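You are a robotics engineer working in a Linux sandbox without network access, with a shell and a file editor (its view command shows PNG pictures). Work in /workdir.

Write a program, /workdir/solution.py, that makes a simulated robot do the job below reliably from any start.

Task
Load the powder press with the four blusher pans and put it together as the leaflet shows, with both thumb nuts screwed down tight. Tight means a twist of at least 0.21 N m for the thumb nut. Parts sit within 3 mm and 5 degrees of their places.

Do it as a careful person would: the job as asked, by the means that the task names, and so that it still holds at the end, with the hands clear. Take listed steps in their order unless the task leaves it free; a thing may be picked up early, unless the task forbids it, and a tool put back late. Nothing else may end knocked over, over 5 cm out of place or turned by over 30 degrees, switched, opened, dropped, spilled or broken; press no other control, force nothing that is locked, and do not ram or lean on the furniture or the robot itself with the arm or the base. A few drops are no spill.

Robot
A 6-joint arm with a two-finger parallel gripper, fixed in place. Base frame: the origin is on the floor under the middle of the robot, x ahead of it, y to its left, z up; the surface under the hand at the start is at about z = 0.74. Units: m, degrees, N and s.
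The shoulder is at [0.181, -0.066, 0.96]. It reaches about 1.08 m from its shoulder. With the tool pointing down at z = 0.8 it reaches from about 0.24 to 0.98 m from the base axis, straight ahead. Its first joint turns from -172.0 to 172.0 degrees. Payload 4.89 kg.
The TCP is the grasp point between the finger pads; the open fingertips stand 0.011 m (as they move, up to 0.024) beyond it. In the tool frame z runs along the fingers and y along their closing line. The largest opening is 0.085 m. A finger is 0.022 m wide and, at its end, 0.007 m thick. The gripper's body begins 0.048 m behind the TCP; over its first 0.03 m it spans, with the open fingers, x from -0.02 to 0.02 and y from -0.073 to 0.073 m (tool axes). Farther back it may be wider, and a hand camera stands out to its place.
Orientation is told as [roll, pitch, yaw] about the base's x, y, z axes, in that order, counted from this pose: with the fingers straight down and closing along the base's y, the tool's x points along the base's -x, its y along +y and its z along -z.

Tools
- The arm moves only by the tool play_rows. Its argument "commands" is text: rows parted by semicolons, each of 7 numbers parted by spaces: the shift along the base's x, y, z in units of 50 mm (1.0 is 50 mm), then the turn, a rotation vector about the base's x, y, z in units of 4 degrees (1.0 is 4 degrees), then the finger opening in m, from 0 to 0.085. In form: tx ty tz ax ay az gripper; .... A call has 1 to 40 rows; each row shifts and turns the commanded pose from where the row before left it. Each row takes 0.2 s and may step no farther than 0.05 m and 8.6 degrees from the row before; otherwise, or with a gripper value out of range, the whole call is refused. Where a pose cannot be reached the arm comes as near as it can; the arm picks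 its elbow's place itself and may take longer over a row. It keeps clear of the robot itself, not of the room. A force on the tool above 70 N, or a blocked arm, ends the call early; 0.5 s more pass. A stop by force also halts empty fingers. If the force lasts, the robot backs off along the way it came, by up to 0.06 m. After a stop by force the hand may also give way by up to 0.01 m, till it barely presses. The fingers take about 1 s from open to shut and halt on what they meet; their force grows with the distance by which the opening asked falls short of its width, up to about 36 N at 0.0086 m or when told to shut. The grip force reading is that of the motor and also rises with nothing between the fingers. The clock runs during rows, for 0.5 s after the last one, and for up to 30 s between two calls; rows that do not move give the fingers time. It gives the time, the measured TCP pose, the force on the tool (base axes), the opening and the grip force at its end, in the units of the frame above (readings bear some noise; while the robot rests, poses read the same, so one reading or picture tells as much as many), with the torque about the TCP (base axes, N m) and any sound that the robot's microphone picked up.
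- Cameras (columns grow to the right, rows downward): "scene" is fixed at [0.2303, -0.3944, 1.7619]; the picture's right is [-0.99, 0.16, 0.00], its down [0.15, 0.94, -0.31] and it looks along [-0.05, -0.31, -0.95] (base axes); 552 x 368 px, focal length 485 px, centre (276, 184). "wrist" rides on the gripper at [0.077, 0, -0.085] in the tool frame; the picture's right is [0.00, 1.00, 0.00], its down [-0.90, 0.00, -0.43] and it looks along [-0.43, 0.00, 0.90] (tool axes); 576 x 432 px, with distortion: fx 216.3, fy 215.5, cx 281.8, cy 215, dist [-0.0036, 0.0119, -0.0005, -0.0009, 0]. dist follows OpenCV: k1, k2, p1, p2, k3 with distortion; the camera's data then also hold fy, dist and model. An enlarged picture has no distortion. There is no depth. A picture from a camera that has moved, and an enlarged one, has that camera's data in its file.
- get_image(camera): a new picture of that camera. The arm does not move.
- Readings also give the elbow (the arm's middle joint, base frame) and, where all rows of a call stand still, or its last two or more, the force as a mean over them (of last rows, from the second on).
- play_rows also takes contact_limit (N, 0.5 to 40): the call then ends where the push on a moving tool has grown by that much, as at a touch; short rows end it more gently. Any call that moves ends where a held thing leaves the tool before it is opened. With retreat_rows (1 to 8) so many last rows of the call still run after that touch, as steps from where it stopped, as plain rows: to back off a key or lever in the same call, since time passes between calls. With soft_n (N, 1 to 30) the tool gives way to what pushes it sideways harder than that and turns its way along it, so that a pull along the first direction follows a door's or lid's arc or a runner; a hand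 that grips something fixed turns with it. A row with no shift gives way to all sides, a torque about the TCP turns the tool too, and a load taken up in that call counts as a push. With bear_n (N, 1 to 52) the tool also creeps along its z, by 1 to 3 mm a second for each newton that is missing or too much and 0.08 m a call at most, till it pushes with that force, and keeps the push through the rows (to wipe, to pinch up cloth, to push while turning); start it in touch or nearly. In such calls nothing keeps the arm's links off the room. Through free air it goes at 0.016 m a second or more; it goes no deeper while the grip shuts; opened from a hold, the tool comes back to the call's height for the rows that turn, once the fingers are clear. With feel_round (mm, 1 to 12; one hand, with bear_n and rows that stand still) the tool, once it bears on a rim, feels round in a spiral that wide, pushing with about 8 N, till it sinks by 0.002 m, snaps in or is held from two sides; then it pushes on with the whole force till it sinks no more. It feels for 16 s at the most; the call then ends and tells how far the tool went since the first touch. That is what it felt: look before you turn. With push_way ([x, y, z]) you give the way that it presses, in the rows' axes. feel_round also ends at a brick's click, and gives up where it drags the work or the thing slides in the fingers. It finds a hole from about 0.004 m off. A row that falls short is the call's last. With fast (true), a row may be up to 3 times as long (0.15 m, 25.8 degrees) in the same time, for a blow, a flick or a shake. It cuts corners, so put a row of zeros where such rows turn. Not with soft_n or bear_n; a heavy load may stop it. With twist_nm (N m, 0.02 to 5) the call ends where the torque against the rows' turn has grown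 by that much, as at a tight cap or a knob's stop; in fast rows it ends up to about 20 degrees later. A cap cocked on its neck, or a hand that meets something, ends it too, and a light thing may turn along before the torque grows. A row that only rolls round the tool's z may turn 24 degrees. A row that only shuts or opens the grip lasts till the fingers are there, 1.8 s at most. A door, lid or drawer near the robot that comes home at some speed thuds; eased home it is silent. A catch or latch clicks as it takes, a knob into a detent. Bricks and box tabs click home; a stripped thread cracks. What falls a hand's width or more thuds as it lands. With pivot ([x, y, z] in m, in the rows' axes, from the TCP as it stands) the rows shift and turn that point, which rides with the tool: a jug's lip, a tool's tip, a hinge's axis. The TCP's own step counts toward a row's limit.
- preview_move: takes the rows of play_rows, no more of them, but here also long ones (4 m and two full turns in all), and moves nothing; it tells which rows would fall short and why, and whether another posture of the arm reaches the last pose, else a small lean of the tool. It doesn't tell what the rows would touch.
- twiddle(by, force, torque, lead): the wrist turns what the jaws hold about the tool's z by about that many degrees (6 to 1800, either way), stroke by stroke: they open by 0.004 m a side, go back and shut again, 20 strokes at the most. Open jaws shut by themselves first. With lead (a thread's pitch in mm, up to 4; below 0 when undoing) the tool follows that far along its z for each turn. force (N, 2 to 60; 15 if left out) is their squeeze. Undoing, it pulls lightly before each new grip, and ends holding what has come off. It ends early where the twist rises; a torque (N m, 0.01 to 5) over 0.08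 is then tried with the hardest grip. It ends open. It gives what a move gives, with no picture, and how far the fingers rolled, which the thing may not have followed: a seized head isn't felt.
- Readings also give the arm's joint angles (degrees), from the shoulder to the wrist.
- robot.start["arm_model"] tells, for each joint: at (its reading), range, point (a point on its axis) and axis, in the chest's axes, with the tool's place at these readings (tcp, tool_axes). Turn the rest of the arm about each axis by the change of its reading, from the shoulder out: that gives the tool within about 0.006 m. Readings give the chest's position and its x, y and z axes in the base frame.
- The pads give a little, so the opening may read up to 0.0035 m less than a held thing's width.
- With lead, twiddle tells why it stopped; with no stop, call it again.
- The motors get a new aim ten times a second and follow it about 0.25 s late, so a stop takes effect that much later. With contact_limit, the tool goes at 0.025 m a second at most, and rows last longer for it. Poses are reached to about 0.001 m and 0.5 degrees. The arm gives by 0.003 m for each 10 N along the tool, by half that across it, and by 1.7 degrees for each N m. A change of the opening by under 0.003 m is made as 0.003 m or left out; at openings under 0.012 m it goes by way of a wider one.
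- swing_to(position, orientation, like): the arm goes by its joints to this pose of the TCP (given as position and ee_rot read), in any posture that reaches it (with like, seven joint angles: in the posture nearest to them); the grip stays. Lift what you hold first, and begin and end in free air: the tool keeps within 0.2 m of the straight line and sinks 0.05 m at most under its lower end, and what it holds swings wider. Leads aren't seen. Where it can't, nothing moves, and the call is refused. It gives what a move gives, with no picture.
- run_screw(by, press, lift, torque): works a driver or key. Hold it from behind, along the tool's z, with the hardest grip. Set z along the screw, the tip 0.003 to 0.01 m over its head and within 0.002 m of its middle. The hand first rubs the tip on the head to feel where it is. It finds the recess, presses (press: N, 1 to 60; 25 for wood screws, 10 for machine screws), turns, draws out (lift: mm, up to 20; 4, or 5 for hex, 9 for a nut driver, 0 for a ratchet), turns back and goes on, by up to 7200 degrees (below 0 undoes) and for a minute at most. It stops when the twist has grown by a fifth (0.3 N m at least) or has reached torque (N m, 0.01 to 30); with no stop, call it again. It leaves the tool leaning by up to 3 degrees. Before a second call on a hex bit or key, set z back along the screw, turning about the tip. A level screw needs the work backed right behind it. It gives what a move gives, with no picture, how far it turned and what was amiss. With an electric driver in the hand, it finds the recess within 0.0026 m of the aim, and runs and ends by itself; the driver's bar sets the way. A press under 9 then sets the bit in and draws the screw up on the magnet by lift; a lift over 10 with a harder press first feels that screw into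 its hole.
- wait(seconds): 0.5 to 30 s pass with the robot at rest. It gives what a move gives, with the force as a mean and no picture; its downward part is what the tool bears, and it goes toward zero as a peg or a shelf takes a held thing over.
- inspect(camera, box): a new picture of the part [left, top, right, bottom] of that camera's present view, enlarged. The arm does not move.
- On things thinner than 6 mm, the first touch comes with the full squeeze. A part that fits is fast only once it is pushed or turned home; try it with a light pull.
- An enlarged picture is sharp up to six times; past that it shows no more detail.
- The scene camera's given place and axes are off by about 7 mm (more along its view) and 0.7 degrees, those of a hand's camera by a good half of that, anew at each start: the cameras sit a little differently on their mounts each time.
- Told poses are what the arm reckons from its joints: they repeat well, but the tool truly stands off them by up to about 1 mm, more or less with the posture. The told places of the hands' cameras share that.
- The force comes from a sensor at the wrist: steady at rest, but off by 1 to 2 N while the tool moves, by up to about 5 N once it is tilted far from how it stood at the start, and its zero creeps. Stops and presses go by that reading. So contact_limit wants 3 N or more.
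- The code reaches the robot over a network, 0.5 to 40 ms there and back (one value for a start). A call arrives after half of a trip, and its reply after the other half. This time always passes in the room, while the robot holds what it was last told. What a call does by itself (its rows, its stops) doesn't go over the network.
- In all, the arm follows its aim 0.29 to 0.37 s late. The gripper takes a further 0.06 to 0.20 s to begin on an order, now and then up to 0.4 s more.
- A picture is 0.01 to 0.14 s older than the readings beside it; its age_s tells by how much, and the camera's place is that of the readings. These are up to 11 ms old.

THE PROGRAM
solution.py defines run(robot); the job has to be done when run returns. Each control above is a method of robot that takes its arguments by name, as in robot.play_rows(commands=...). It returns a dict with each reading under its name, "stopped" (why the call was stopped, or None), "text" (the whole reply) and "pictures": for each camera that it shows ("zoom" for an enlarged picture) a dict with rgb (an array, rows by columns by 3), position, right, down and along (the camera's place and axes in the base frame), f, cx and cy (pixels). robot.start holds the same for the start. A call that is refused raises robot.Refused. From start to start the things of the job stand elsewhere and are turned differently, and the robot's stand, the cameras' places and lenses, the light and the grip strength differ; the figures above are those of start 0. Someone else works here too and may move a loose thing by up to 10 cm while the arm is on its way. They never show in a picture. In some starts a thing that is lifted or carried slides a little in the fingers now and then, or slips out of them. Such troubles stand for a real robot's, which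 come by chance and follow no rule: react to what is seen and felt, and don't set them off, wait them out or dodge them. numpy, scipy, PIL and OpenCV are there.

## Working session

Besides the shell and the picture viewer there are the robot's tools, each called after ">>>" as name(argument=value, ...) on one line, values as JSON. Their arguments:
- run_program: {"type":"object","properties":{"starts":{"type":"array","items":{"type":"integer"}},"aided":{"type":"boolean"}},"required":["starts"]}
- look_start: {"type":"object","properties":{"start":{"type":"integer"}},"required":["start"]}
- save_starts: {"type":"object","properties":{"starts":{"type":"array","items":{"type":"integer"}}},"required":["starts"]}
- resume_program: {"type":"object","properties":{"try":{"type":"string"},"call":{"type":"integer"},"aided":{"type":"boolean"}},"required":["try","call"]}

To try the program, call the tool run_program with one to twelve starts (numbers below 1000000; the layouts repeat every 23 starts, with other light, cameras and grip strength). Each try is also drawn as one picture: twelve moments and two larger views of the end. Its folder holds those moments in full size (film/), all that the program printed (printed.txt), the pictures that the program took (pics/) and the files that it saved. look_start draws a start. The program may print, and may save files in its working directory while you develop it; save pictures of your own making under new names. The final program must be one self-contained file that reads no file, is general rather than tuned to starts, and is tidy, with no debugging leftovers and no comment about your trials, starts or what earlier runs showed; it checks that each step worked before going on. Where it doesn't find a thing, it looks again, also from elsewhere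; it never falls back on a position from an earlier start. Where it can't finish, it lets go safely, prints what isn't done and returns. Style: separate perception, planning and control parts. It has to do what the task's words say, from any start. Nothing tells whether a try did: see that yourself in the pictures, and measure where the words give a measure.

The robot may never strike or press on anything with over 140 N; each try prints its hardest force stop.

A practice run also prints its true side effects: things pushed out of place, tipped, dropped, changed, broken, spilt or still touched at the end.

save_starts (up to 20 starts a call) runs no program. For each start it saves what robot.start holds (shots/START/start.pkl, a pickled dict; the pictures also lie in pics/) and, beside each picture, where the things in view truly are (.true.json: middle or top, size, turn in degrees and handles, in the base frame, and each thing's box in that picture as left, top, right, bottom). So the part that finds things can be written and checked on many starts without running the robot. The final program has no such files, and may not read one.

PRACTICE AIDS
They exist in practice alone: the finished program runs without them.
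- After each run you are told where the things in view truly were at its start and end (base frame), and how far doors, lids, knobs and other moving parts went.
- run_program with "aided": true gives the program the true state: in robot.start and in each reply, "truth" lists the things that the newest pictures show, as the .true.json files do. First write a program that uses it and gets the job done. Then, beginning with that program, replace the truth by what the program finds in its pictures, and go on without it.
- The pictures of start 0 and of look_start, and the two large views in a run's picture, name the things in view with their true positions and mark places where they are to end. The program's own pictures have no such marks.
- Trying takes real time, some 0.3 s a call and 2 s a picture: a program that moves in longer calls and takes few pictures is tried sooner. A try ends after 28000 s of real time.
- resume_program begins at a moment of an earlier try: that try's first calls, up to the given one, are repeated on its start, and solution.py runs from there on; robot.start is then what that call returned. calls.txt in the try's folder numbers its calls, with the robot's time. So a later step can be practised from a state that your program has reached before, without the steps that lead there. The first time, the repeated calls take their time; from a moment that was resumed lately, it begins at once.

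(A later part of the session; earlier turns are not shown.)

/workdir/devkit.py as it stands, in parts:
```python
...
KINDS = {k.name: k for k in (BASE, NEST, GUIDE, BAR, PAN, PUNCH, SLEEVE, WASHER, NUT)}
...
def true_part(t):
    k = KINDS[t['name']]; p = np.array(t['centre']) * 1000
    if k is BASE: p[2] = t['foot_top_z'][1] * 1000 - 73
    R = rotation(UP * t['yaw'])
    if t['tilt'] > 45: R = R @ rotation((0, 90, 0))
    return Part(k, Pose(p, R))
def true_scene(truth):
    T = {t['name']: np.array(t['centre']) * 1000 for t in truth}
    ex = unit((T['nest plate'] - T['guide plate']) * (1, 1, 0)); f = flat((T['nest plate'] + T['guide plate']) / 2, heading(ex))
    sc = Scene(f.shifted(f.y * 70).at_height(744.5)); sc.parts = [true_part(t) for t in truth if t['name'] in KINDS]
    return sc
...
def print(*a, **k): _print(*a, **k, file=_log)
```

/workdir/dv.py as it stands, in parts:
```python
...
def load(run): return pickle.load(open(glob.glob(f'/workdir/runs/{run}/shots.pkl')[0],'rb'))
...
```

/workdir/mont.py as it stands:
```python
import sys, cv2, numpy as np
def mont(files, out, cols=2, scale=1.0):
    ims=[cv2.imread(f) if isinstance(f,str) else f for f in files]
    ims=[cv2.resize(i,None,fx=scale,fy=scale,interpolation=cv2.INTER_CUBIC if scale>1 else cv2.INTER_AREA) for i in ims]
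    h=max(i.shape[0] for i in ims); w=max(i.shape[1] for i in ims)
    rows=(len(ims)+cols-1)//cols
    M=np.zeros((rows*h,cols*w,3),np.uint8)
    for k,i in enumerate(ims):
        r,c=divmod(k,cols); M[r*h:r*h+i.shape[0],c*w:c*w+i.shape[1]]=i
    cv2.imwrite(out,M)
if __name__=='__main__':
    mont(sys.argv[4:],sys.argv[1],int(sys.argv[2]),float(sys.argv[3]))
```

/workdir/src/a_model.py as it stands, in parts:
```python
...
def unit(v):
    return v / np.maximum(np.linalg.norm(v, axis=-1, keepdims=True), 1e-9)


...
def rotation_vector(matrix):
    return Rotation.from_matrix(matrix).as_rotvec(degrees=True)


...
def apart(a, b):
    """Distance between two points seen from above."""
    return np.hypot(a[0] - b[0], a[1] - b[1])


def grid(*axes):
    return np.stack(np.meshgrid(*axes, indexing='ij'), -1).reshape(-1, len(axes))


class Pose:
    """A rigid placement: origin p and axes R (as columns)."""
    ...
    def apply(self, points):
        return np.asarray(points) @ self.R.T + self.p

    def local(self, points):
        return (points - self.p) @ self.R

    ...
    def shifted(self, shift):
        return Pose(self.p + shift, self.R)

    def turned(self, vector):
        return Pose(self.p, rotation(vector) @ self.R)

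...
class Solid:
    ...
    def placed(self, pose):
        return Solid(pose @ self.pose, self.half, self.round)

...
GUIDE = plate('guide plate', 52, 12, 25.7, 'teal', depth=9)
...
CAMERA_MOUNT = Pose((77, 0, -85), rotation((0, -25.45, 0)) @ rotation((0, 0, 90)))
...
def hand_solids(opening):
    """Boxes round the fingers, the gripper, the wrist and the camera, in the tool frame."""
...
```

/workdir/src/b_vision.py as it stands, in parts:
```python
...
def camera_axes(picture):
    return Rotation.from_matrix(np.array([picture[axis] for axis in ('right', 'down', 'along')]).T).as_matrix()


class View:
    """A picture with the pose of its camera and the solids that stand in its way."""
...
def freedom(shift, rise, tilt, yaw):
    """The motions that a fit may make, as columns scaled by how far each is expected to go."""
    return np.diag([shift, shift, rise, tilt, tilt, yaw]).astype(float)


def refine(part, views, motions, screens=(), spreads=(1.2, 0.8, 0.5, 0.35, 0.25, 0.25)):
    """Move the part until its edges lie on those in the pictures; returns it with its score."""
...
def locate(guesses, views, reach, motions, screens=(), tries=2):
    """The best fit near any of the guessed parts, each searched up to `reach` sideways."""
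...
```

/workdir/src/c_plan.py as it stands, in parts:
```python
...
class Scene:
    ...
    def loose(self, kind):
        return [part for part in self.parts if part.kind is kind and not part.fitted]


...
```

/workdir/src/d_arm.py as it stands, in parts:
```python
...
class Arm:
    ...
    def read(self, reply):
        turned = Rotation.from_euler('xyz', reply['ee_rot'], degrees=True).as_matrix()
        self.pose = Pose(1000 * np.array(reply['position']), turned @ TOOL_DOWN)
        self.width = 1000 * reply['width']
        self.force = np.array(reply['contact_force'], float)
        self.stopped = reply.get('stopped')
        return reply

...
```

>>> run_program(starts=[24,26,27,28,29,31,32,34], aided=true)

```text
start 24: the program ran to its end; ended at 74 s after 135 calls; force stops 0; side effects: none; picture: runs/011_start24/film.png
truly, at the start (base frame, m): press base middle [0.33, -0.707, 0.789], turned -180.0 degrees; nest plate middle [0.555, -0.807, 0.761], turned -180.0 degrees; guide plate middle [0.105, -0.807, 0.765], turned -180.0 degrees; pressure bar middle [0.33, -0.842, 0.765], turned -180.0 degrees; blusher pan middle [0.63, -0.732, 0.764], turned -180.0 degrees; punch middle [0.213, -0.577, 0.752], turned -1.0 degrees; blusher pan middle [0.578, -0.732, 0.764], turned 180.0 degrees; punch middle [0.027, -0.616, 0.764], turned 57.0 degrees; blusher pan middle [0.526, -0.732, 0.764], turned -180.0 degrees; punch middle [0.269, -0.637, 0.764], turned -2.0 degrees; blusher pan middle [0.474, -0.732, 0.764], turned -180.0 degrees; punch middle [0.137, -0.721, 0.764], turned 163.0 degrees; stop sleeve middle [0.625, -0.615, 0.759], turned -103.0 degrees; thick washer middle [0.538, -0.657, 0.763], turned -180.0 degrees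; stop sleeve middle [0.092, -0.621, 0.759], turned 5.0 degrees; thick washer middle [0.122, -0.657, 0.763], turned -180.0 degrees
truly, at the end (base frame, m): press base middle [0.33, -0.707, 0.789], turned -180.0 degrees; nest plate middle [0.555, -0.807, 0.761], turned -180.0 degrees; guide plate middle [0.105, -0.807, 0.765], turned -180.0 degrees; pressure bar middle [0.33, -0.842, 0.765], turned -180.0 degrees; blusher pan middle [0.63, -0.732, 0.764], turned -180.0 degrees; punch middle [0.213, -0.577, 0.752], turned -1.0 degrees; blusher pan middle [0.578, -0.732, 0.764], turned 180.0 degrees; punch middle [0.027, -0.616, 0.764], turned 57.0 degrees; blusher pan middle [0.526, -0.732, 0.764], turned -180.0 degrees; punch middle [0.269, -0.637, 0.764], turned -2.0 degrees; blusher pan middle [0.474, -0.732, 0.764], turned -180.0 degrees; punch middle [0.137, -0.721, 0.764], turned 163.0 degrees; stop sleeve middle [0.625, -0.615, 0.759], turned -103.0 degrees; thick washer middle [0.538, -0.657, 0.763], turned -180.0 degrees; stop sleeve middle [0.092, -0.621, 0.759], turned 5.0 degrees; thick washer middle [0.122, -0.657, 0.763], turned -180.0 degrees

start 26: the program ran to its end; ended at 78 s after 143 calls; force stops 0; side effects: none; picture: runs/011_start26/film.png
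truly, at the start (base frame, m): press base middle [0.408, 0.592, 0.789], turned -45.0 degrees; nest plate middle [0.32, 0.822, 0.761], turned -45.0 degrees; guide plate middle [0.638, 0.503, 0.765], turned -45.0 degrees; pressure bar middle [0.503, 0.687, 0.765], turned -45.0 degrees; blusher pan middle [0.214, 0.822, 0.764], turned -45.0 degrees; punch middle [0.566, 0.329, 0.764], turned -173.0 degrees; blusher pan middle [0.25, 0.785, 0.764], turned -45.0 degrees; punch middle [0.696, 0.288, 0.755], turned -123.0 degrees; blusher pan middle [0.287, 0.748, 0.764], turned -45.0 degrees; punch middle [0.476, 0.459, 0.764], turned -2.0 degrees; blusher pan middle [0.324, 0.711, 0.764], turned -45.0 degrees; punch middle [0.528, 0.508, 0.764], turned -45.0 degrees; stop sleeve middle [0.144, 0.887, 0.75], turned -15.0 degrees; thick washer middle [0.226, 0.704, 0.763], turned -45.0 degrees; stop sleeve middle [0.458, 0.306, 0.75], turned 133.0 degrees; thick washer middle [0.52, 0.409, 0.763], turned -45.0 degrees
truly, at the end (base frame, m): press base middle [0.408, 0.592, 0.789], turned -45.0 degrees; nest plate middle [0.32, 0.822, 0.761], turned -45.0 degrees; guide plate middle [0.638, 0.503, 0.765], turned -45.0 degrees; pressure bar middle [0.503, 0.687, 0.765], turned -45.0 degrees; blusher pan middle [0.214, 0.822, 0.764], turned -45.0 degrees; punch middle [0.566, 0.329, 0.764], turned -173.0 degrees; blusher pan middle [0.25, 0.785, 0.764], turned -45.0 degrees; punch middle [0.696, 0.288, 0.755], turned -123.0 degrees; blusher pan middle [0.287, 0.748, 0.764], turned -45.0 degrees; punch middle [0.476, 0.459, 0.764], turned -2.0 degrees; punch middle [0.528, 0.508, 0.764], turned -45.0 degrees; stop sleeve middle [0.144, 0.887, 0.75], turned -15.0 degrees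; thick washer middle [0.226, 0.704, 0.763], turned -45.0 degrees; stop sleeve middle [0.458, 0.306, 0.75], turned 133.0 degrees; thick washer middle [0.52, 0.409, 0.763], turned -45.0 degrees; thumb nut middle [0.293, 0.606, 0.758], turned 44.0 degrees

start 27: the program ran to its end; ended at 82 s after 312 calls; force stops 0; side effects: none; picture: runs/011_start27/film.png
truly, at the start (base frame, m): press base middle [0.19, -0.646, 0.788], turned -101.0 degrees; nest plate middle [0.405, -0.807, 0.761], turned 180.0 degrees; guide plate middle [-0.045, -0.807, 0.765], turned 180.0 degrees; pressure bar middle [0.18, -0.842, 0.765], turned 180.0 degrees; blusher pan middle [0.48, -0.732, 0.764], turned -180.0 degrees; punch middle [-0.067, -0.54, 0.755], turned -81.0 degrees; blusher pan middle [0.428, -0.732, 0.764], turned 180.0 degrees; punch middle [-0.135, -0.569, 0.752], turned -179.0 degrees; blusher pan middle [0.376, -0.732, 0.764], turned 180.0 degrees; punch middle [0.087, -0.731, 0.764], turned 20.0 degrees; blusher pan middle [0.324, -0.732, 0.764], turned 180.0 degrees; punch middle [0.085, -0.679, 0.764], turned -36.0 degrees; stop sleeve middle [0.409, -0.541, 0.75], turned 114.0 degrees; thick washer middle [0.388, -0.657, 0.763], turned 180.0 degrees; stop sleeve middle [-0.139, -0.717, 0.759], turned -46.0 degrees; thick washer middle [-0.028, -0.657, 0.763], turned 180.0 degrees
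truly, at the end (base frame, m): press base middle [0.19, -0.646, 0.788], turned -101.0 degrees; nest plate middle [0.405, -0.807, 0.761], turned 180.0 degrees; guide plate middle [-0.045, -0.807, 0.765], turned 180.0 degrees; pressure bar middle [0.18, -0.842, 0.765], turned 180.0 degrees; blusher pan middle [0.48, -0.732, 0.764], turned -180.0 degrees; punch middle [-0.067, -0.54, 0.755], turned -81.0 degrees; blusher pan middle [0.428, -0.732, 0.764], turned 180.0 degrees; punch middle [-0.135, -0.569, 0.752], turned -179.0 degrees; blusher pan middle [0.376, -0.732, 0.764], turned 180.0 degrees; punch middle [0.087, -0.731, 0.764], turned 20.0 degrees; punch middle [0.085, -0.679, 0.764], turned -36.0 degrees; stop sleeve middle [0.409, -0.541, 0.75], turned 114.0 degrees; thick washer middle [0.388, -0.657, 0.763], turned 180.0 degrees; stop sleeve middle [-0.139, -0.717, 0.759], turned -46.0 degrees; thick washer middle [-0.028, -0.657, 0.763], turned 180.0 degrees; thumb nut middle [0.016, -0.704, 0.758], turned -30.0 degrees

start 28: the program ran to its end; ended at 85 s after 372 calls; force stops 0; side effects: none; picture: runs/011_start28/film.png
truly, at the start (base frame, m): press base middle [0.112, -0.63, 0.788], turned -106.0 degrees; nest plate middle [0.355, -0.807, 0.761], turned 180.0 degrees; guide plate middle [-0.095, -0.807, 0.765], turned 180.0 degrees; pressure bar middle [0.13, -0.842, 0.765], turned 180.0 degrees; blusher pan middle [0.43, -0.732, 0.764], turned 180.0 degrees; punch middle [-0.205, -0.634, 0.764], turned -9.0 degrees; blusher pan middle [0.378, -0.732, 0.764], turned 180.0 degrees; punch middle [-0.282, -0.667, 0.755], turned -89.0 degrees; blusher pan middle [0.326, -0.732, 0.764], turned 180.0 degrees; punch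 middle [-0.067, -0.698, 0.764], turned -83.0 degrees; blusher pan middle [0.274, -0.732, 0.764], turned 180.0 degrees; punch middle [-0.074, -0.748, 0.764], turned -10.0 degrees; stop sleeve middle [0.238, -0.619, 0.759], turned 114.0 degrees; thick washer middle [0.338, -0.657, 0.763], turned 180.0 degrees; stop sleeve middle [-0.103, -0.611, 0.759], turned 180.0 degrees; thick washer middle [-0.078, -0.657, 0.763], turned 180.0 degrees
truly, at the end (base frame, m): press base middle [0.112, -0.63, 0.788], turned -106.0 degrees; nest plate middle [0.355, -0.807, 0.761], turned 180.0 degrees; guide plate middle [-0.095, -0.807, 0.765], turned 180.0 degrees; pressure bar middle [0.13, -0.842, 0.765], turned 180.0 degrees; blusher pan middle [0.43, -0.732, 0.764], turned 180.0 degrees; punch middle [-0.205, -0.634, 0.764], turned -9.0 degrees; blusher pan middle [0.378, -0.732, 0.764], turned 180.0 degrees; punch middle [-0.282, -0.667, 0.755], turned -89.0 degrees; blusher pan middle [0.326, -0.732, 0.764], turned 180.0 degrees; punch middle [-0.067, -0.698, 0.764], turned -83.0 degrees; punch middle [-0.074, -0.748, 0.764], turned -10.0 degrees; thick washer middle [0.338, -0.657, 0.763], turned 180.0 degrees; stop sleeve middle [-0.103, -0.611, 0.759], turned 180.0 degrees; thick washer middle [-0.078, -0.657, 0.763], turned 180.0 degrees; thumb nut middle [-0.025, -0.652, 0.758], turned 180.0 degrees; press kit board middle [0.13, -0.737, 0.752], turned 180.0 degrees

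start 29: the program ran to its end; ended at 74 s after 137 calls; force stops 0; side effects: none; picture: runs/011_start29/film.png
truly, at the start (base frame, m): press base middle [0.18, -0.707, 0.789], turned 180.0 degrees; nest plate middle [0.405, -0.807, 0.761], turned 180.0 degrees; guide plate middle [-0.045, -0.807, 0.765], turned 180.0 degrees; pressure bar middle [0.18, -0.842, 0.765], turned 180.0 degrees; blusher pan middle [0.48, -0.732, 0.764], turned 180.0 degrees; punch middle [-0.058, -0.709, 0.764], turned 162.0 degrees; blusher pan middle [0.428, -0.732, 0.764], turned 180.0 degrees; punch middle [-0.09, -0.869, 0.764], turned 39.0 degrees; blusher pan middle [0.376, -0.732, 0.764], turned 180.0 degrees; punch middle [0.09, -0.629, 0.764], turned 38.0 degrees; blusher pan middle [0.324, -0.732, 0.764], turned 180.0 degrees; punch middle [0.036, -0.732, 0.764], turned 180.0 degrees; stop sleeve middle [0.442, -0.913, 0.75], turned 145.0 degrees; thick washer middle [0.388, -0.657, 0.763], turned -180.0 degrees; stop sleeve middle [-0.182, -0.77, 0.749], turned 92.0 degrees; thick washer middle [-0.028, -0.657, 0.763], turned -180.0 degrees
truly, at the end (base frame, m): press base middle [0.18, -0.707, 0.789], turned 180.0 degrees; nest plate middle [0.405, -0.807, 0.761], turned 180.0 degrees; guide plate middle [-0.045, -0.807, 0.765], turned 180.0 degrees; pressure bar middle [0.18, -0.842, 0.765], turned 180.0 degrees; blusher pan middle [0.48, -0.732, 0.764], turned 180.0 degrees; punch middle [-0.058, -0.709, 0.764], turned 162.0 degrees; blusher pan middle [0.428, -0.732, 0.764], turned 180.0 degrees; punch middle [-0.09, -0.869, 0.764], turned 39.0 degrees; blusher pan middle [0.376, -0.732, 0.764], turned 180.0 degrees; punch middle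 [0.09, -0.629, 0.764], turned 38.0 degrees; punch middle [0.036, -0.732, 0.764], turned 180.0 degrees; stop sleeve middle [0.442, -0.913, 0.75], turned 145.0 degrees; thick washer middle [0.388, -0.657, 0.763], turned -180.0 degrees; stop sleeve middle [-0.182, -0.77, 0.749], turned 92.0 degrees; thick washer middle [-0.028, -0.657, 0.763], turned -180.0 degrees; thumb nut middle [0.298, -0.641, 0.758], turned -9.0 degrees

start 31: the program ran to its end; ended at 78 s after 137 calls; force stops 0; side effects: none; picture: runs/011_start31/film.png
truly, at the start (base frame, m): press base middle [0.247, -0.682, 0.789], turned 10.0 degrees; nest plate middle [0.458, -0.854, 0.761], turned 180.0 degrees; guide plate middle [0.008, -0.852, 0.765], turned 180.0 degrees; pressure bar middle [0.233, -0.888, 0.765], turned 180.0 degrees; blusher pan middle [0.533, -0.78, 0.764], turned 180.0 degrees; punch middle [-0.151, -0.826, 0.752], turned -94.0 degrees; blusher pan middle [0.481, -0.78, 0.764], turned 180.0 degrees; punch middle [-0.074, -0.796, 0.764], turned 69.0 degrees; blusher pan middle [0.429, -0.779, 0.764], turned 180.0 degrees; punch middle [0.037, -0.777, 0.764], turned 180.0 degrees; blusher pan middle [0.377, -0.779, 0.764], turned 180.0 degrees; punch middle [0.13, -0.774, 0.764], turned 80.0 degrees; stop sleeve middle [0.459, -0.668, 0.759], turned 147.0 degrees; thick washer middle [0.442, -0.704, 0.763], turned 180.0 degrees; stop sleeve middle [0.019, -0.543, 0.75], turned 89.0 degrees; thick washer middle [0.026, -0.702, 0.763], turned 180.0 degrees
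truly, at the end (base frame, m): press base middle [0.247, -0.682, 0.789], turned 10.0 degrees; nest plate middle [0.458, -0.854, 0.761], turned 180.0 degrees; guide plate middle [0.008, -0.852, 0.765], turned 180.0 degrees; pressure bar middle [0.233, -0.888, 0.765], turned 180.0 degrees; blusher pan middle [0.533, -0.78, 0.764], turned 180.0 degrees; punch middle [-0.151, -0.826, 0.752], turned -94.0 degrees; blusher pan middle [0.481, -0.78, 0.764], turned 180.0 degrees; punch middle [-0.074, -0.796, 0.764], turned 69.0 degrees; blusher pan middle [0.429, -0.779, 0.764], turned 180.0 degrees; punch middle [0.037, -0.777, 0.764], turned 180.0 degrees; punch middle [0.13, -0.774, 0.764], turned 80.0 degrees; stop sleeve middle [0.459, -0.668, 0.759], turned 147.0 degrees; thick washer middle [0.442, -0.704, 0.763], turned 180.0 degrees; stop sleeve middle [0.019, -0.543, 0.75], turned 89.0 degrees; thick washer middle [0.026, -0.702, 0.763], turned 180.0 degrees; thumb nut middle [0.297, -0.779, 0.758], turned 166.0 degrees

start 32: the program ran to its end; ended at 82 s after 199 calls; force stops 0; side effects: none; picture: runs/011_start32/film.png
truly, at the start (base frame, m): press base middle [0.346, -0.635, 0.788], turned -47.0 degrees; nest plate middle [0.555, -0.807, 0.761], turned 180.0 degrees; guide plate middle [0.105, -0.807, 0.765], turned 180.0 degrees; pressure bar middle [0.33, -0.842, 0.765], turned 180.0 degrees; blusher pan middle [0.63, -0.732, 0.764], turned 180.0 degrees; punch middle [0.186, -0.61, 0.764], turned -168.0 degrees; blusher pan middle [0.578, -0.732, 0.764], turned 180.0 degrees; punch middle [-0.096, -0.611, 0.755], turned -25.0 degrees; blusher pan middle [0.526, -0.732, 0.764], turned 180.0 degrees; punch middle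 [0.134, -0.732, 0.764], turned -180.0 degrees; blusher pan middle [0.474, -0.732, 0.764], turned 180.0 degrees; punch middle [0.186, -0.732, 0.764], turned -180.0 degrees; stop sleeve middle [0.569, -0.572, 0.75], turned -53.0 degrees; thick washer middle [0.538, -0.657, 0.763], turned 180.0 degrees; stop sleeve middle [-0.014, -0.699, 0.759], turned 101.0 degrees; thick washer middle [0.122, -0.657, 0.763], turned 180.0 degrees
truly, at the end (base frame, m): press base middle [0.346, -0.635, 0.788], turned -47.0 degrees; nest plate middle [0.555, -0.807, 0.761], turned 180.0 degrees; guide plate middle [0.105, -0.807, 0.765], turned 180.0 degrees; pressure bar middle [0.33, -0.842, 0.765], turned 180.0 degrees; blusher pan middle [0.63, -0.732, 0.764], turned 180.0 degrees; punch middle [0.186, -0.61, 0.764], turned -168.0 degrees; blusher pan middle [0.578, -0.732, 0.764], turned 180.0 degrees; punch middle [-0.096, -0.611, 0.755], turned -25.0 degrees; blusher pan middle [0.526, -0.732, 0.764], turned 180.0 degrees; punch middle [0.134, -0.732, 0.764], turned -180.0 degrees; blusher pan middle [0.474, -0.732, 0.764], turned 180.0 degrees; punch middle [0.186, -0.732, 0.764], turned -180.0 degrees; stop sleeve middle [0.569, -0.572, 0.75], turned -53.0 degrees; thick washer middle [0.538, -0.657, 0.763], turned 180.0 degrees; stop sleeve middle [-0.014, -0.699, 0.759], turned 101.0 degrees; thick washer middle [0.122, -0.657, 0.763], turned 180.0 degrees

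start 34: the program ran to its end; ended at 79 s after 139 calls; force stops 0; side effects: none; picture: runs/011_start34/film.png
truly, at the start (base frame, m): press base middle [0.204, -0.628, 0.788], turned 60.0 degrees; nest plate middle [0.455, -0.807, 0.761], turned 180.0 degrees; guide plate middle [0.005, -0.807, 0.765], turned 180.0 degrees; pressure bar middle [0.23, -0.842, 0.765], turned 180.0 degrees; blusher pan middle [0.53, -0.732, 0.764], turned 180.0 degrees; punch middle [-0.031, -0.655, 0.764], turned -123.0 degrees; blusher pan middle [0.478, -0.732, 0.764], turned -180.0 degrees; punch middle [0.01, -0.55, 0.755], turned -27.0 degrees; blusher pan middle [0.426, -0.732, 0.764], turned 180.0 degrees; punch middle [0.043, -0.698, 0.764], turned -78.0 degrees; blusher pan middle [0.374, -0.732, 0.764], turned 180.0 degrees; punch middle [0.086, -0.732, 0.764], turned -180.0 degrees; stop sleeve middle [0.365, -0.584, 0.749], turned 3.0 degrees; thick washer middle [0.438, -0.657, 0.763], turned 180.0 degrees; stop sleeve middle [0.09, -0.581, 0.749], turned -180.0 degrees; thick washer middle [0.022, -0.657, 0.763], turned -180.0 degrees
truly, at the end (base frame, m): press base middle [0.204, -0.628, 0.788], turned 60.0 degrees; nest plate middle [0.455, -0.807, 0.761], turned 180.0 degrees; guide plate middle [0.005, -0.807, 0.765], turned 180.0 degrees; pressure bar middle [0.23, -0.842, 0.765], turned 180.0 degrees; blusher pan middle [0.53, -0.732, 0.764], turned 180.0 degrees; punch middle [-0.031, -0.655, 0.764], turned -123.0 degrees; blusher pan middle [0.478, -0.732, 0.764], turned -180.0 degrees; punch middle [0.01, -0.55, 0.755], turned -27.0 degrees; blusher pan middle [0.426, -0.732, 0.764], turned 180.0 degrees; punch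 middle [0.043, -0.698, 0.764], turned -78.0 degrees; punch middle [0.086, -0.732, 0.764], turned -180.0 degrees; stop sleeve middle [0.365, -0.584, 0.749], turned 3.0 degrees; thick washer middle [0.438, -0.657, 0.763], turned 180.0 degrees; stop sleeve middle [0.09, -0.581, 0.749], turned -180.0 degrees; thick washer middle [0.022, -0.657, 0.763], turned -180.0 degrees; thumb nut middle [0.075, -0.652, 0.758], turned 180.0 degrees
```

```bash
cd /workdir; for d in runs/011_*; do echo $d $(grep wall $d/log.txt | awk '{printf "%d ", $2%10000}'); grep -E "NO GRIP|no top|True|survey.*None|cost [1-9]" $d/log.txt | cut -c1-130; done; python3 - <<'E'
import pickle
S=pickle.load(open('/workdir/runs/011_start28/shots.pkl','rb'))
names={}
for s in S:
    for t in s['truth'] or []: names[t['name']]=t
for n,t in names.items():
    if n not in('punch','stop sleeve','blusher pan'): print({k:v for k,v in t.items() if k!='box'})
E
```

```text
runs/011_start24 385 440
punch        [-117.  160.] lying [-91.   0.   0.] cost 20.8 slack 331 j1 -88 True 30 44 pre 1 0.1s
nest plate   [225. -70.]  [  0. -12.   0.] cost 4.8 slack 14 j1 -70 False 52.0 66.0 pre 1 0.1s
blusher pan  [300.   5.]  [-45.  -4.   0.] cost 1.9 slack 14 j1 -60 False 26.2 40.2 pre 1 0.1s
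runs/011_start26 375 432
runs/011_start27 375 464
punch        [-315.  168.] lying [ 1. 24.  0.] cost 26.0 slack 356 j1 -112 True 24.7 38.7 pre 68 11.0s
punch        [-247.  197.]  [-6. 18.  0.] cost 12.6 slack 380 j1 -108 True 24.7 38.7 pre 109 20.4s
runs/011_start28 384 508
punch        [-412.   70.]  [-44.  12.   0.] cost 3.4 slack 158 j1 -123 False 24.7 38.7 pre 61 32.3s
punch        [-335.  103.]  [-39.  18.  -0.] cost 12.8 slack 211 j1 -117 True 24.7 38.7 pre 122 23.9s
stop sleeve  [-233.  126.]  [-0. 12. -0.] cost 3.0 slack 308 j1 -112 False 18.0 32.0 pre 55 7.7s
runs/011_start29 375 433
stop sleeve  [-362.  -33.] lying [  2. -18.   0.] cost 24.5 slack 86 j1 -121 True 20 34 pre 1 0.2s
stop sleeve  [ 262. -176.]  [70. 24.  0.] cost 15.9 slack 6 j1 -71 True 18.0 32.0 pre 1 0.2s
runs/011_start31 384 440
punch        [-384.  -45.] lying [-4.  0. -0.] cost 20.0 slack 72 j1 -113 True 30 44 pre 1 0.1s
nest plate   [225. -70.]  [ -0. -12.   0.] cost 5.2 slack 11 j1 -77 False 52.0 66.0 pre 1 0.1s
blusher pan  [300.   4.]  [-0. -4. -0.] cost 1.0 slack 21 j1 -68 False 26.2 40.2 pre 1 0.1s
runs/011_start32 385 454
punch        [-426.  126.]  [ 5. 12.  0.] cost 3.0 slack 314 j1 -111 False 24.7 38.7 pre 61 9.5s
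nest plate   [225. -70.]  [ -0. -12.   0.] cost 4.8 slack 14 j1 -70 False 52.0 66.0 pre 1 0.1s
blusher pan  [300.   5.]  [-45.  -4.  -0.] cost 1.9 slack 14 j1 -60 False 26.2 40.2 pre 1 0.1s
runs/011_start34 375 438
punch        [-220.  187.]  [3. 4. 0.] cost 1.0 slack 379 j1 -107 False 24.7 38.7 pre 5 0.6s
stop sleeve  [-140.  156.] lying [-90.   0.  -0.] cost 20.8 slack 347 j1 -100 True 20 34 pre 1 0.1s
stop sleeve  [135. 153.] lying [-87.   0.   0.] cost 20.7 slack 269 j1 -74 True 20 34 pre 1 0.1s
{'name': 'press base', 'centre': [0.112, -0.63, 0.788], 'size': [0.216, 0.072, 0.081], 'yaw': -106.0, 'tilt': 1, 'foot_top_z': [0.745, 0.831]}
{'name': 'nest plate', 'centre': [0.355, -0.807, 0.761], 'size': [0.2, 0.052, 0.004], 'yaw': 180.0, 'tilt': 0, 'foot_top_z': [0.759, 0.763]}
{'name': 'guide plate', 'centre': [-0.095, -0.807, 0.765], 'size': [0.2, 0.052, 0.012], 'yaw': 180.0, 'tilt': 0, 'foot_top_z': [0.759, 0.771]}
{'name': 'pressure bar', 'centre': [0.13, -0.842, 0.765], 'size': [0.2, 0.026, 0.012], 'yaw': 180.0, 'tilt': 0, 'foot_top_z': [0.759, 0.771]}
{'name': 'thick washer', 'centre': [-0.078, -0.657, 0.763], 'size': [0.022, 0.022, 0.004], 'yaw': 180.0, 'tilt': 0, 'foot_top_z': [0.761, 0.765]}
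```

```bash
cd /workdir; cat >> dv.py <<'E'
exec(open('/workdir/devkit.py').read().split('_log =')[0])
def load(run): return pickle.load(open(glob.glob(f'/workdir/runs/{run}/shots.pkl')[0],'rb'))
def mkview(s,mount=CAMERA_MOUNT):
    c=s['c']
    if s['cam']=='scene': return View(c,Pose(1000*np.array(c['position']),camera_axes(c)))
    tool=Pose(s['p']*1000,camera_axes(c)@CAMERA_MOUNT.R.T)
    v=View(c,tool@mount,[h.placed(tool) for h in hand_solids(s['w']*1000)[:8]]); v.tool=tool; return v
def truth_of(S):
    T=[]
    for s in S:
        for t in s['truth'] or []:
            if t['name'] in KINDS and not any(u['name']==t['name'] and apart(u['centre'],t['centre'])<.008 for u in T): T.append(t)
    return true_scene(T)
RUNS=['010_start0','010_start7']+['011_start%d'%i for i in (24,26,27,28,29,31,32,34)]
E
python3 - <<'E'
exec(open('/workdir/dv.py').read())
ims=[]
for r in RUNS[:8]:
    S=load(r); ims+=[s['c']['rgb'][...,::-1] for s in S if s['tag']=='survey'][:2]
mont(ims[:12],'tmp/a.png',3,1)
E
```

```text
(no output)
```

View /workdir/tmp/a.png

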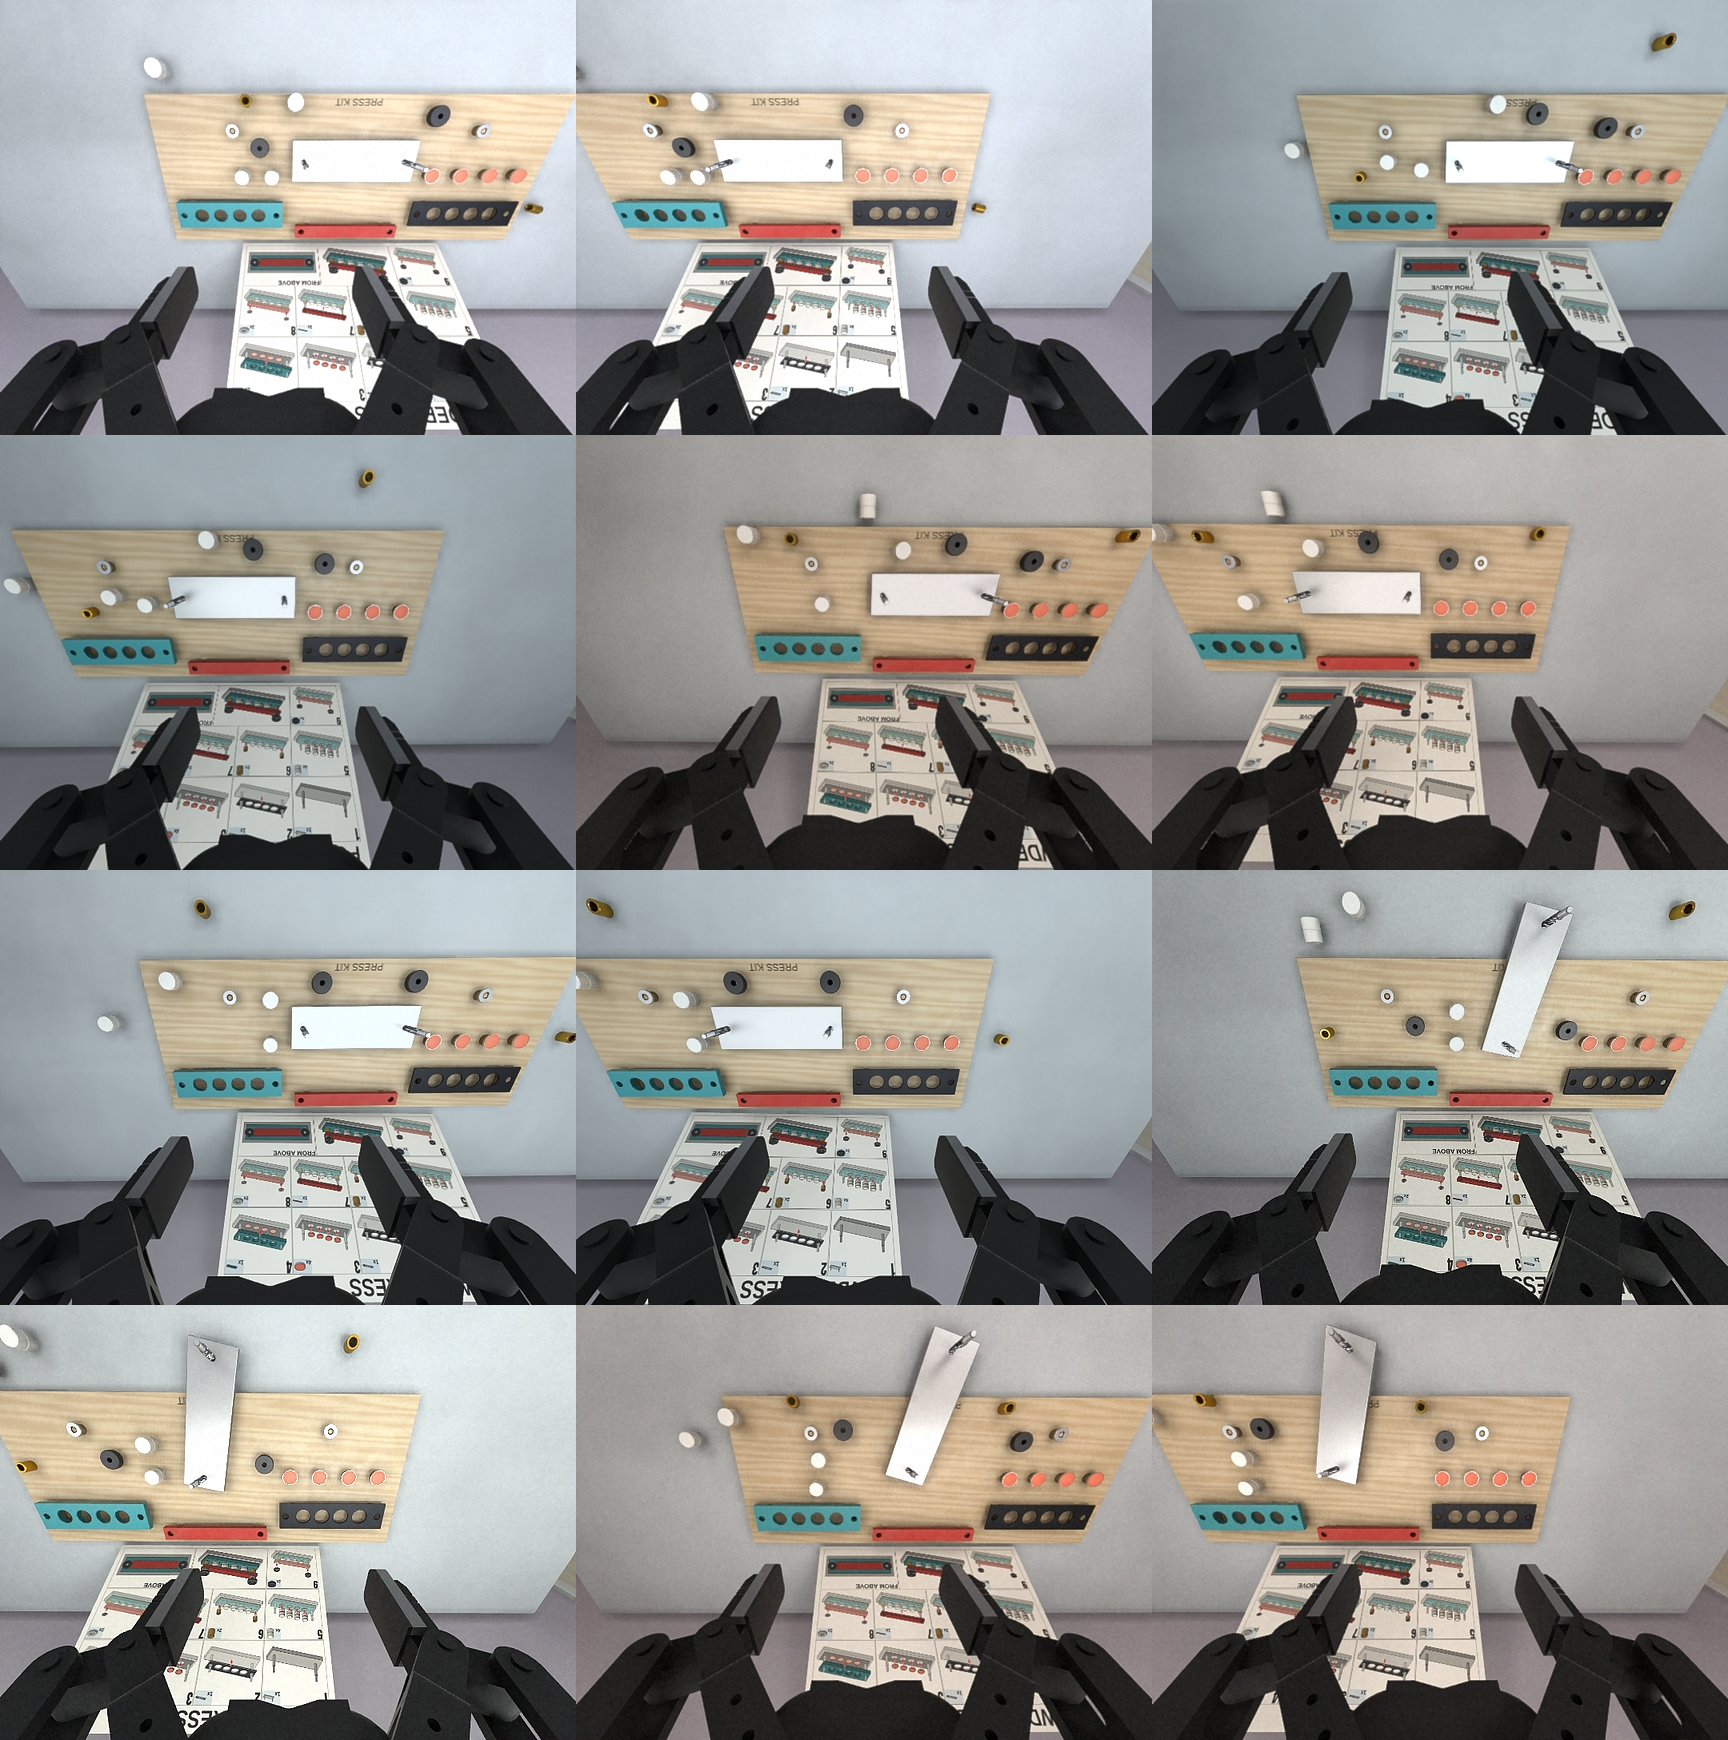

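```bash
cd /workdir; sed -i 's/R = R @ rotation((0, 90, 0))/R = R @ rotation((90, 0, 0))/' devkit.py; cat >> src/b_vision.py <<'E'


def calibrate(sightings):
    """The hand camera's true mount, from views of one plate and the plate's fit in each.

    Returns the mount, the plate's pose and the mean miss that is left.
    """
    corners = grid((-90, 0, 90), (-20, 20), [sightings[0][1].kind.height / 2])
    seen = [view.camera.local(part.pose.apply(corners)) for view, part in sightings]

    def unpack(x):
        return CAMERA_MOUNT.shifted(x[:3]).turned(x[3:6]), sightings[0][1].pose.shifted(x[6:9]).turned(x[9:])

    def misses(x):
        mount, target = unpack(x)
        return np.concatenate([180 * (unit((view.tool @ mount).local(target.apply(corners))) - unit(points))
                               for (view, _), points in zip(sightings, seen)], axis=None)

    best = least_squares(lambda x: np.r_[misses(x), x[:3] / 30, x[3:6] / 3], np.zeros(12),
                         loss='soft_l1', f_scale=0.3).x
    return (*unpack(best), abs(misses(best)).mean())
E
cat > t2.py <<'E'
from dv import *
M={}
for r in RUNS:
    S=load(r); sc=truth_of(S); g=sc.loose(GUIDE)[0]; t=time.time()
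    sight=[]
    for s in S:
        if s['tag']=='cal':
            v=mkview(s); f=locate([g],[v],12,freedom(3,4,1,1)); f=refine(f,[v],freedom(3,4,1,1)); sight.append((v,f))
    m,pose,miss=calibrate(sight); M[r]=(m.p,m.R)
    m2=calibrate(sight[::2])[0]; m3=calibrate(sight[1::2])[0]
    print(r,len(sight),'min score %.2f'%min(f.score for _,f in sight),m.p-CAMERA_MOUNT.p,rotation_vector(m.R@CAMERA_MOUNT.R.T),'miss %.2f'%miss,'err',pose.p-g.pose.p,rotation_vector(pose.R@g.pose.R.T),'halves',m2.p-m3.p,'%.1fs'%(time.time()-t))
pickle.dump(M,open('tmp/mounts.pkl','wb'))
E
python3 t2.py
```

```text
010_start0 10 min score 0.74 [ 2.12  3.81 -0.42] [-0.   -0.1   0.17] miss 0.07 err [-0.11 -0.03 -0.15] [-0.19  0.15  0.01] halves [ 0.15 -0.26 -0.5 ] 0.6s
010_start7 10 min score 0.72 [3.55 1.75 1.77] [-0.26  0.06  0.04] miss 0.05 err [ 0.09  0.05 -0.68] [-0.03  0.11 -0.02] halves [-0.58 -0.5   0.  ] 0.5s
011_start24 10 min score 0.71 [-0.27 -0.1  -1.19] [ 0.12 -0.23 -0.04] miss 0.07 err [-0.51  0.19  0.21] [-0.05 -0.14  0.01] halves [-0.47  0.1  -0.05] 0.5s
011_start26 10 min score 0.81 [-3.18  2.97  6.43] [-0.21 -0.12  0.29] miss 0.07 err [-0.28  0.68 -0.1 ] [ 0.17 -0.14 -0.01] halves [-0.4   0.11 -0.53] 0.5s
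011_start27 10 min score 0.80 [-1.78 -2.56  3.33] [-0.26 -0.44 -0.46] miss 0.07 err [ 1.31 -0.06  0.68] [-0.11 -0.12  0.04] halves [ 0.03  0.25 -0.43] 0.5s
011_start28 9 min score 0.72 [-1.71 -2.8  -1.51] [-0.1  -0.06 -0.29] miss 0.04 err [ 0.21  0.01 -0.37] [-0.1  -0.05  0.11] halves [ 0.03 -0.18  0.44] 0.5s
011_start29 10 min score 0.53 [-3.41  2.13  7.97] [-0.27  0.05  0.05] miss 0.13 err [ 0.62 -0.03 -0.93] [-0.3  -0.22  0.05] halves [-1.5   0.42  0.86] 0.6s
011_start31 10 min score 0.76 [0.38 0.06 2.12] [0.15 0.02 0.24] miss 0.07 err [ 0.07 -0.04 -0.23] [-0.07 -0.02 -0.17] halves [-0.13 -0.93 -0.09] 0.5s
011_start32 10 min score 0.78 [-3.07  2.23  1.82] [-0.17  0.2  -0.  ] miss 0.08 err [ 0.52 -0.4   0.69] [-0.13  0.11  0.03] halves [-0.21  0.94  0.2 ] 0.5s
011_start34 10 min score 0.69 [-5.21 -1.36 -0.21] [ 0.15 -0.19 -0.38] miss 0.07 err [ 0.01  0.03 -0.15] [-0.06 -0.05  0.04] halves [-0.16  0.42 -0.78] 0.5s
```

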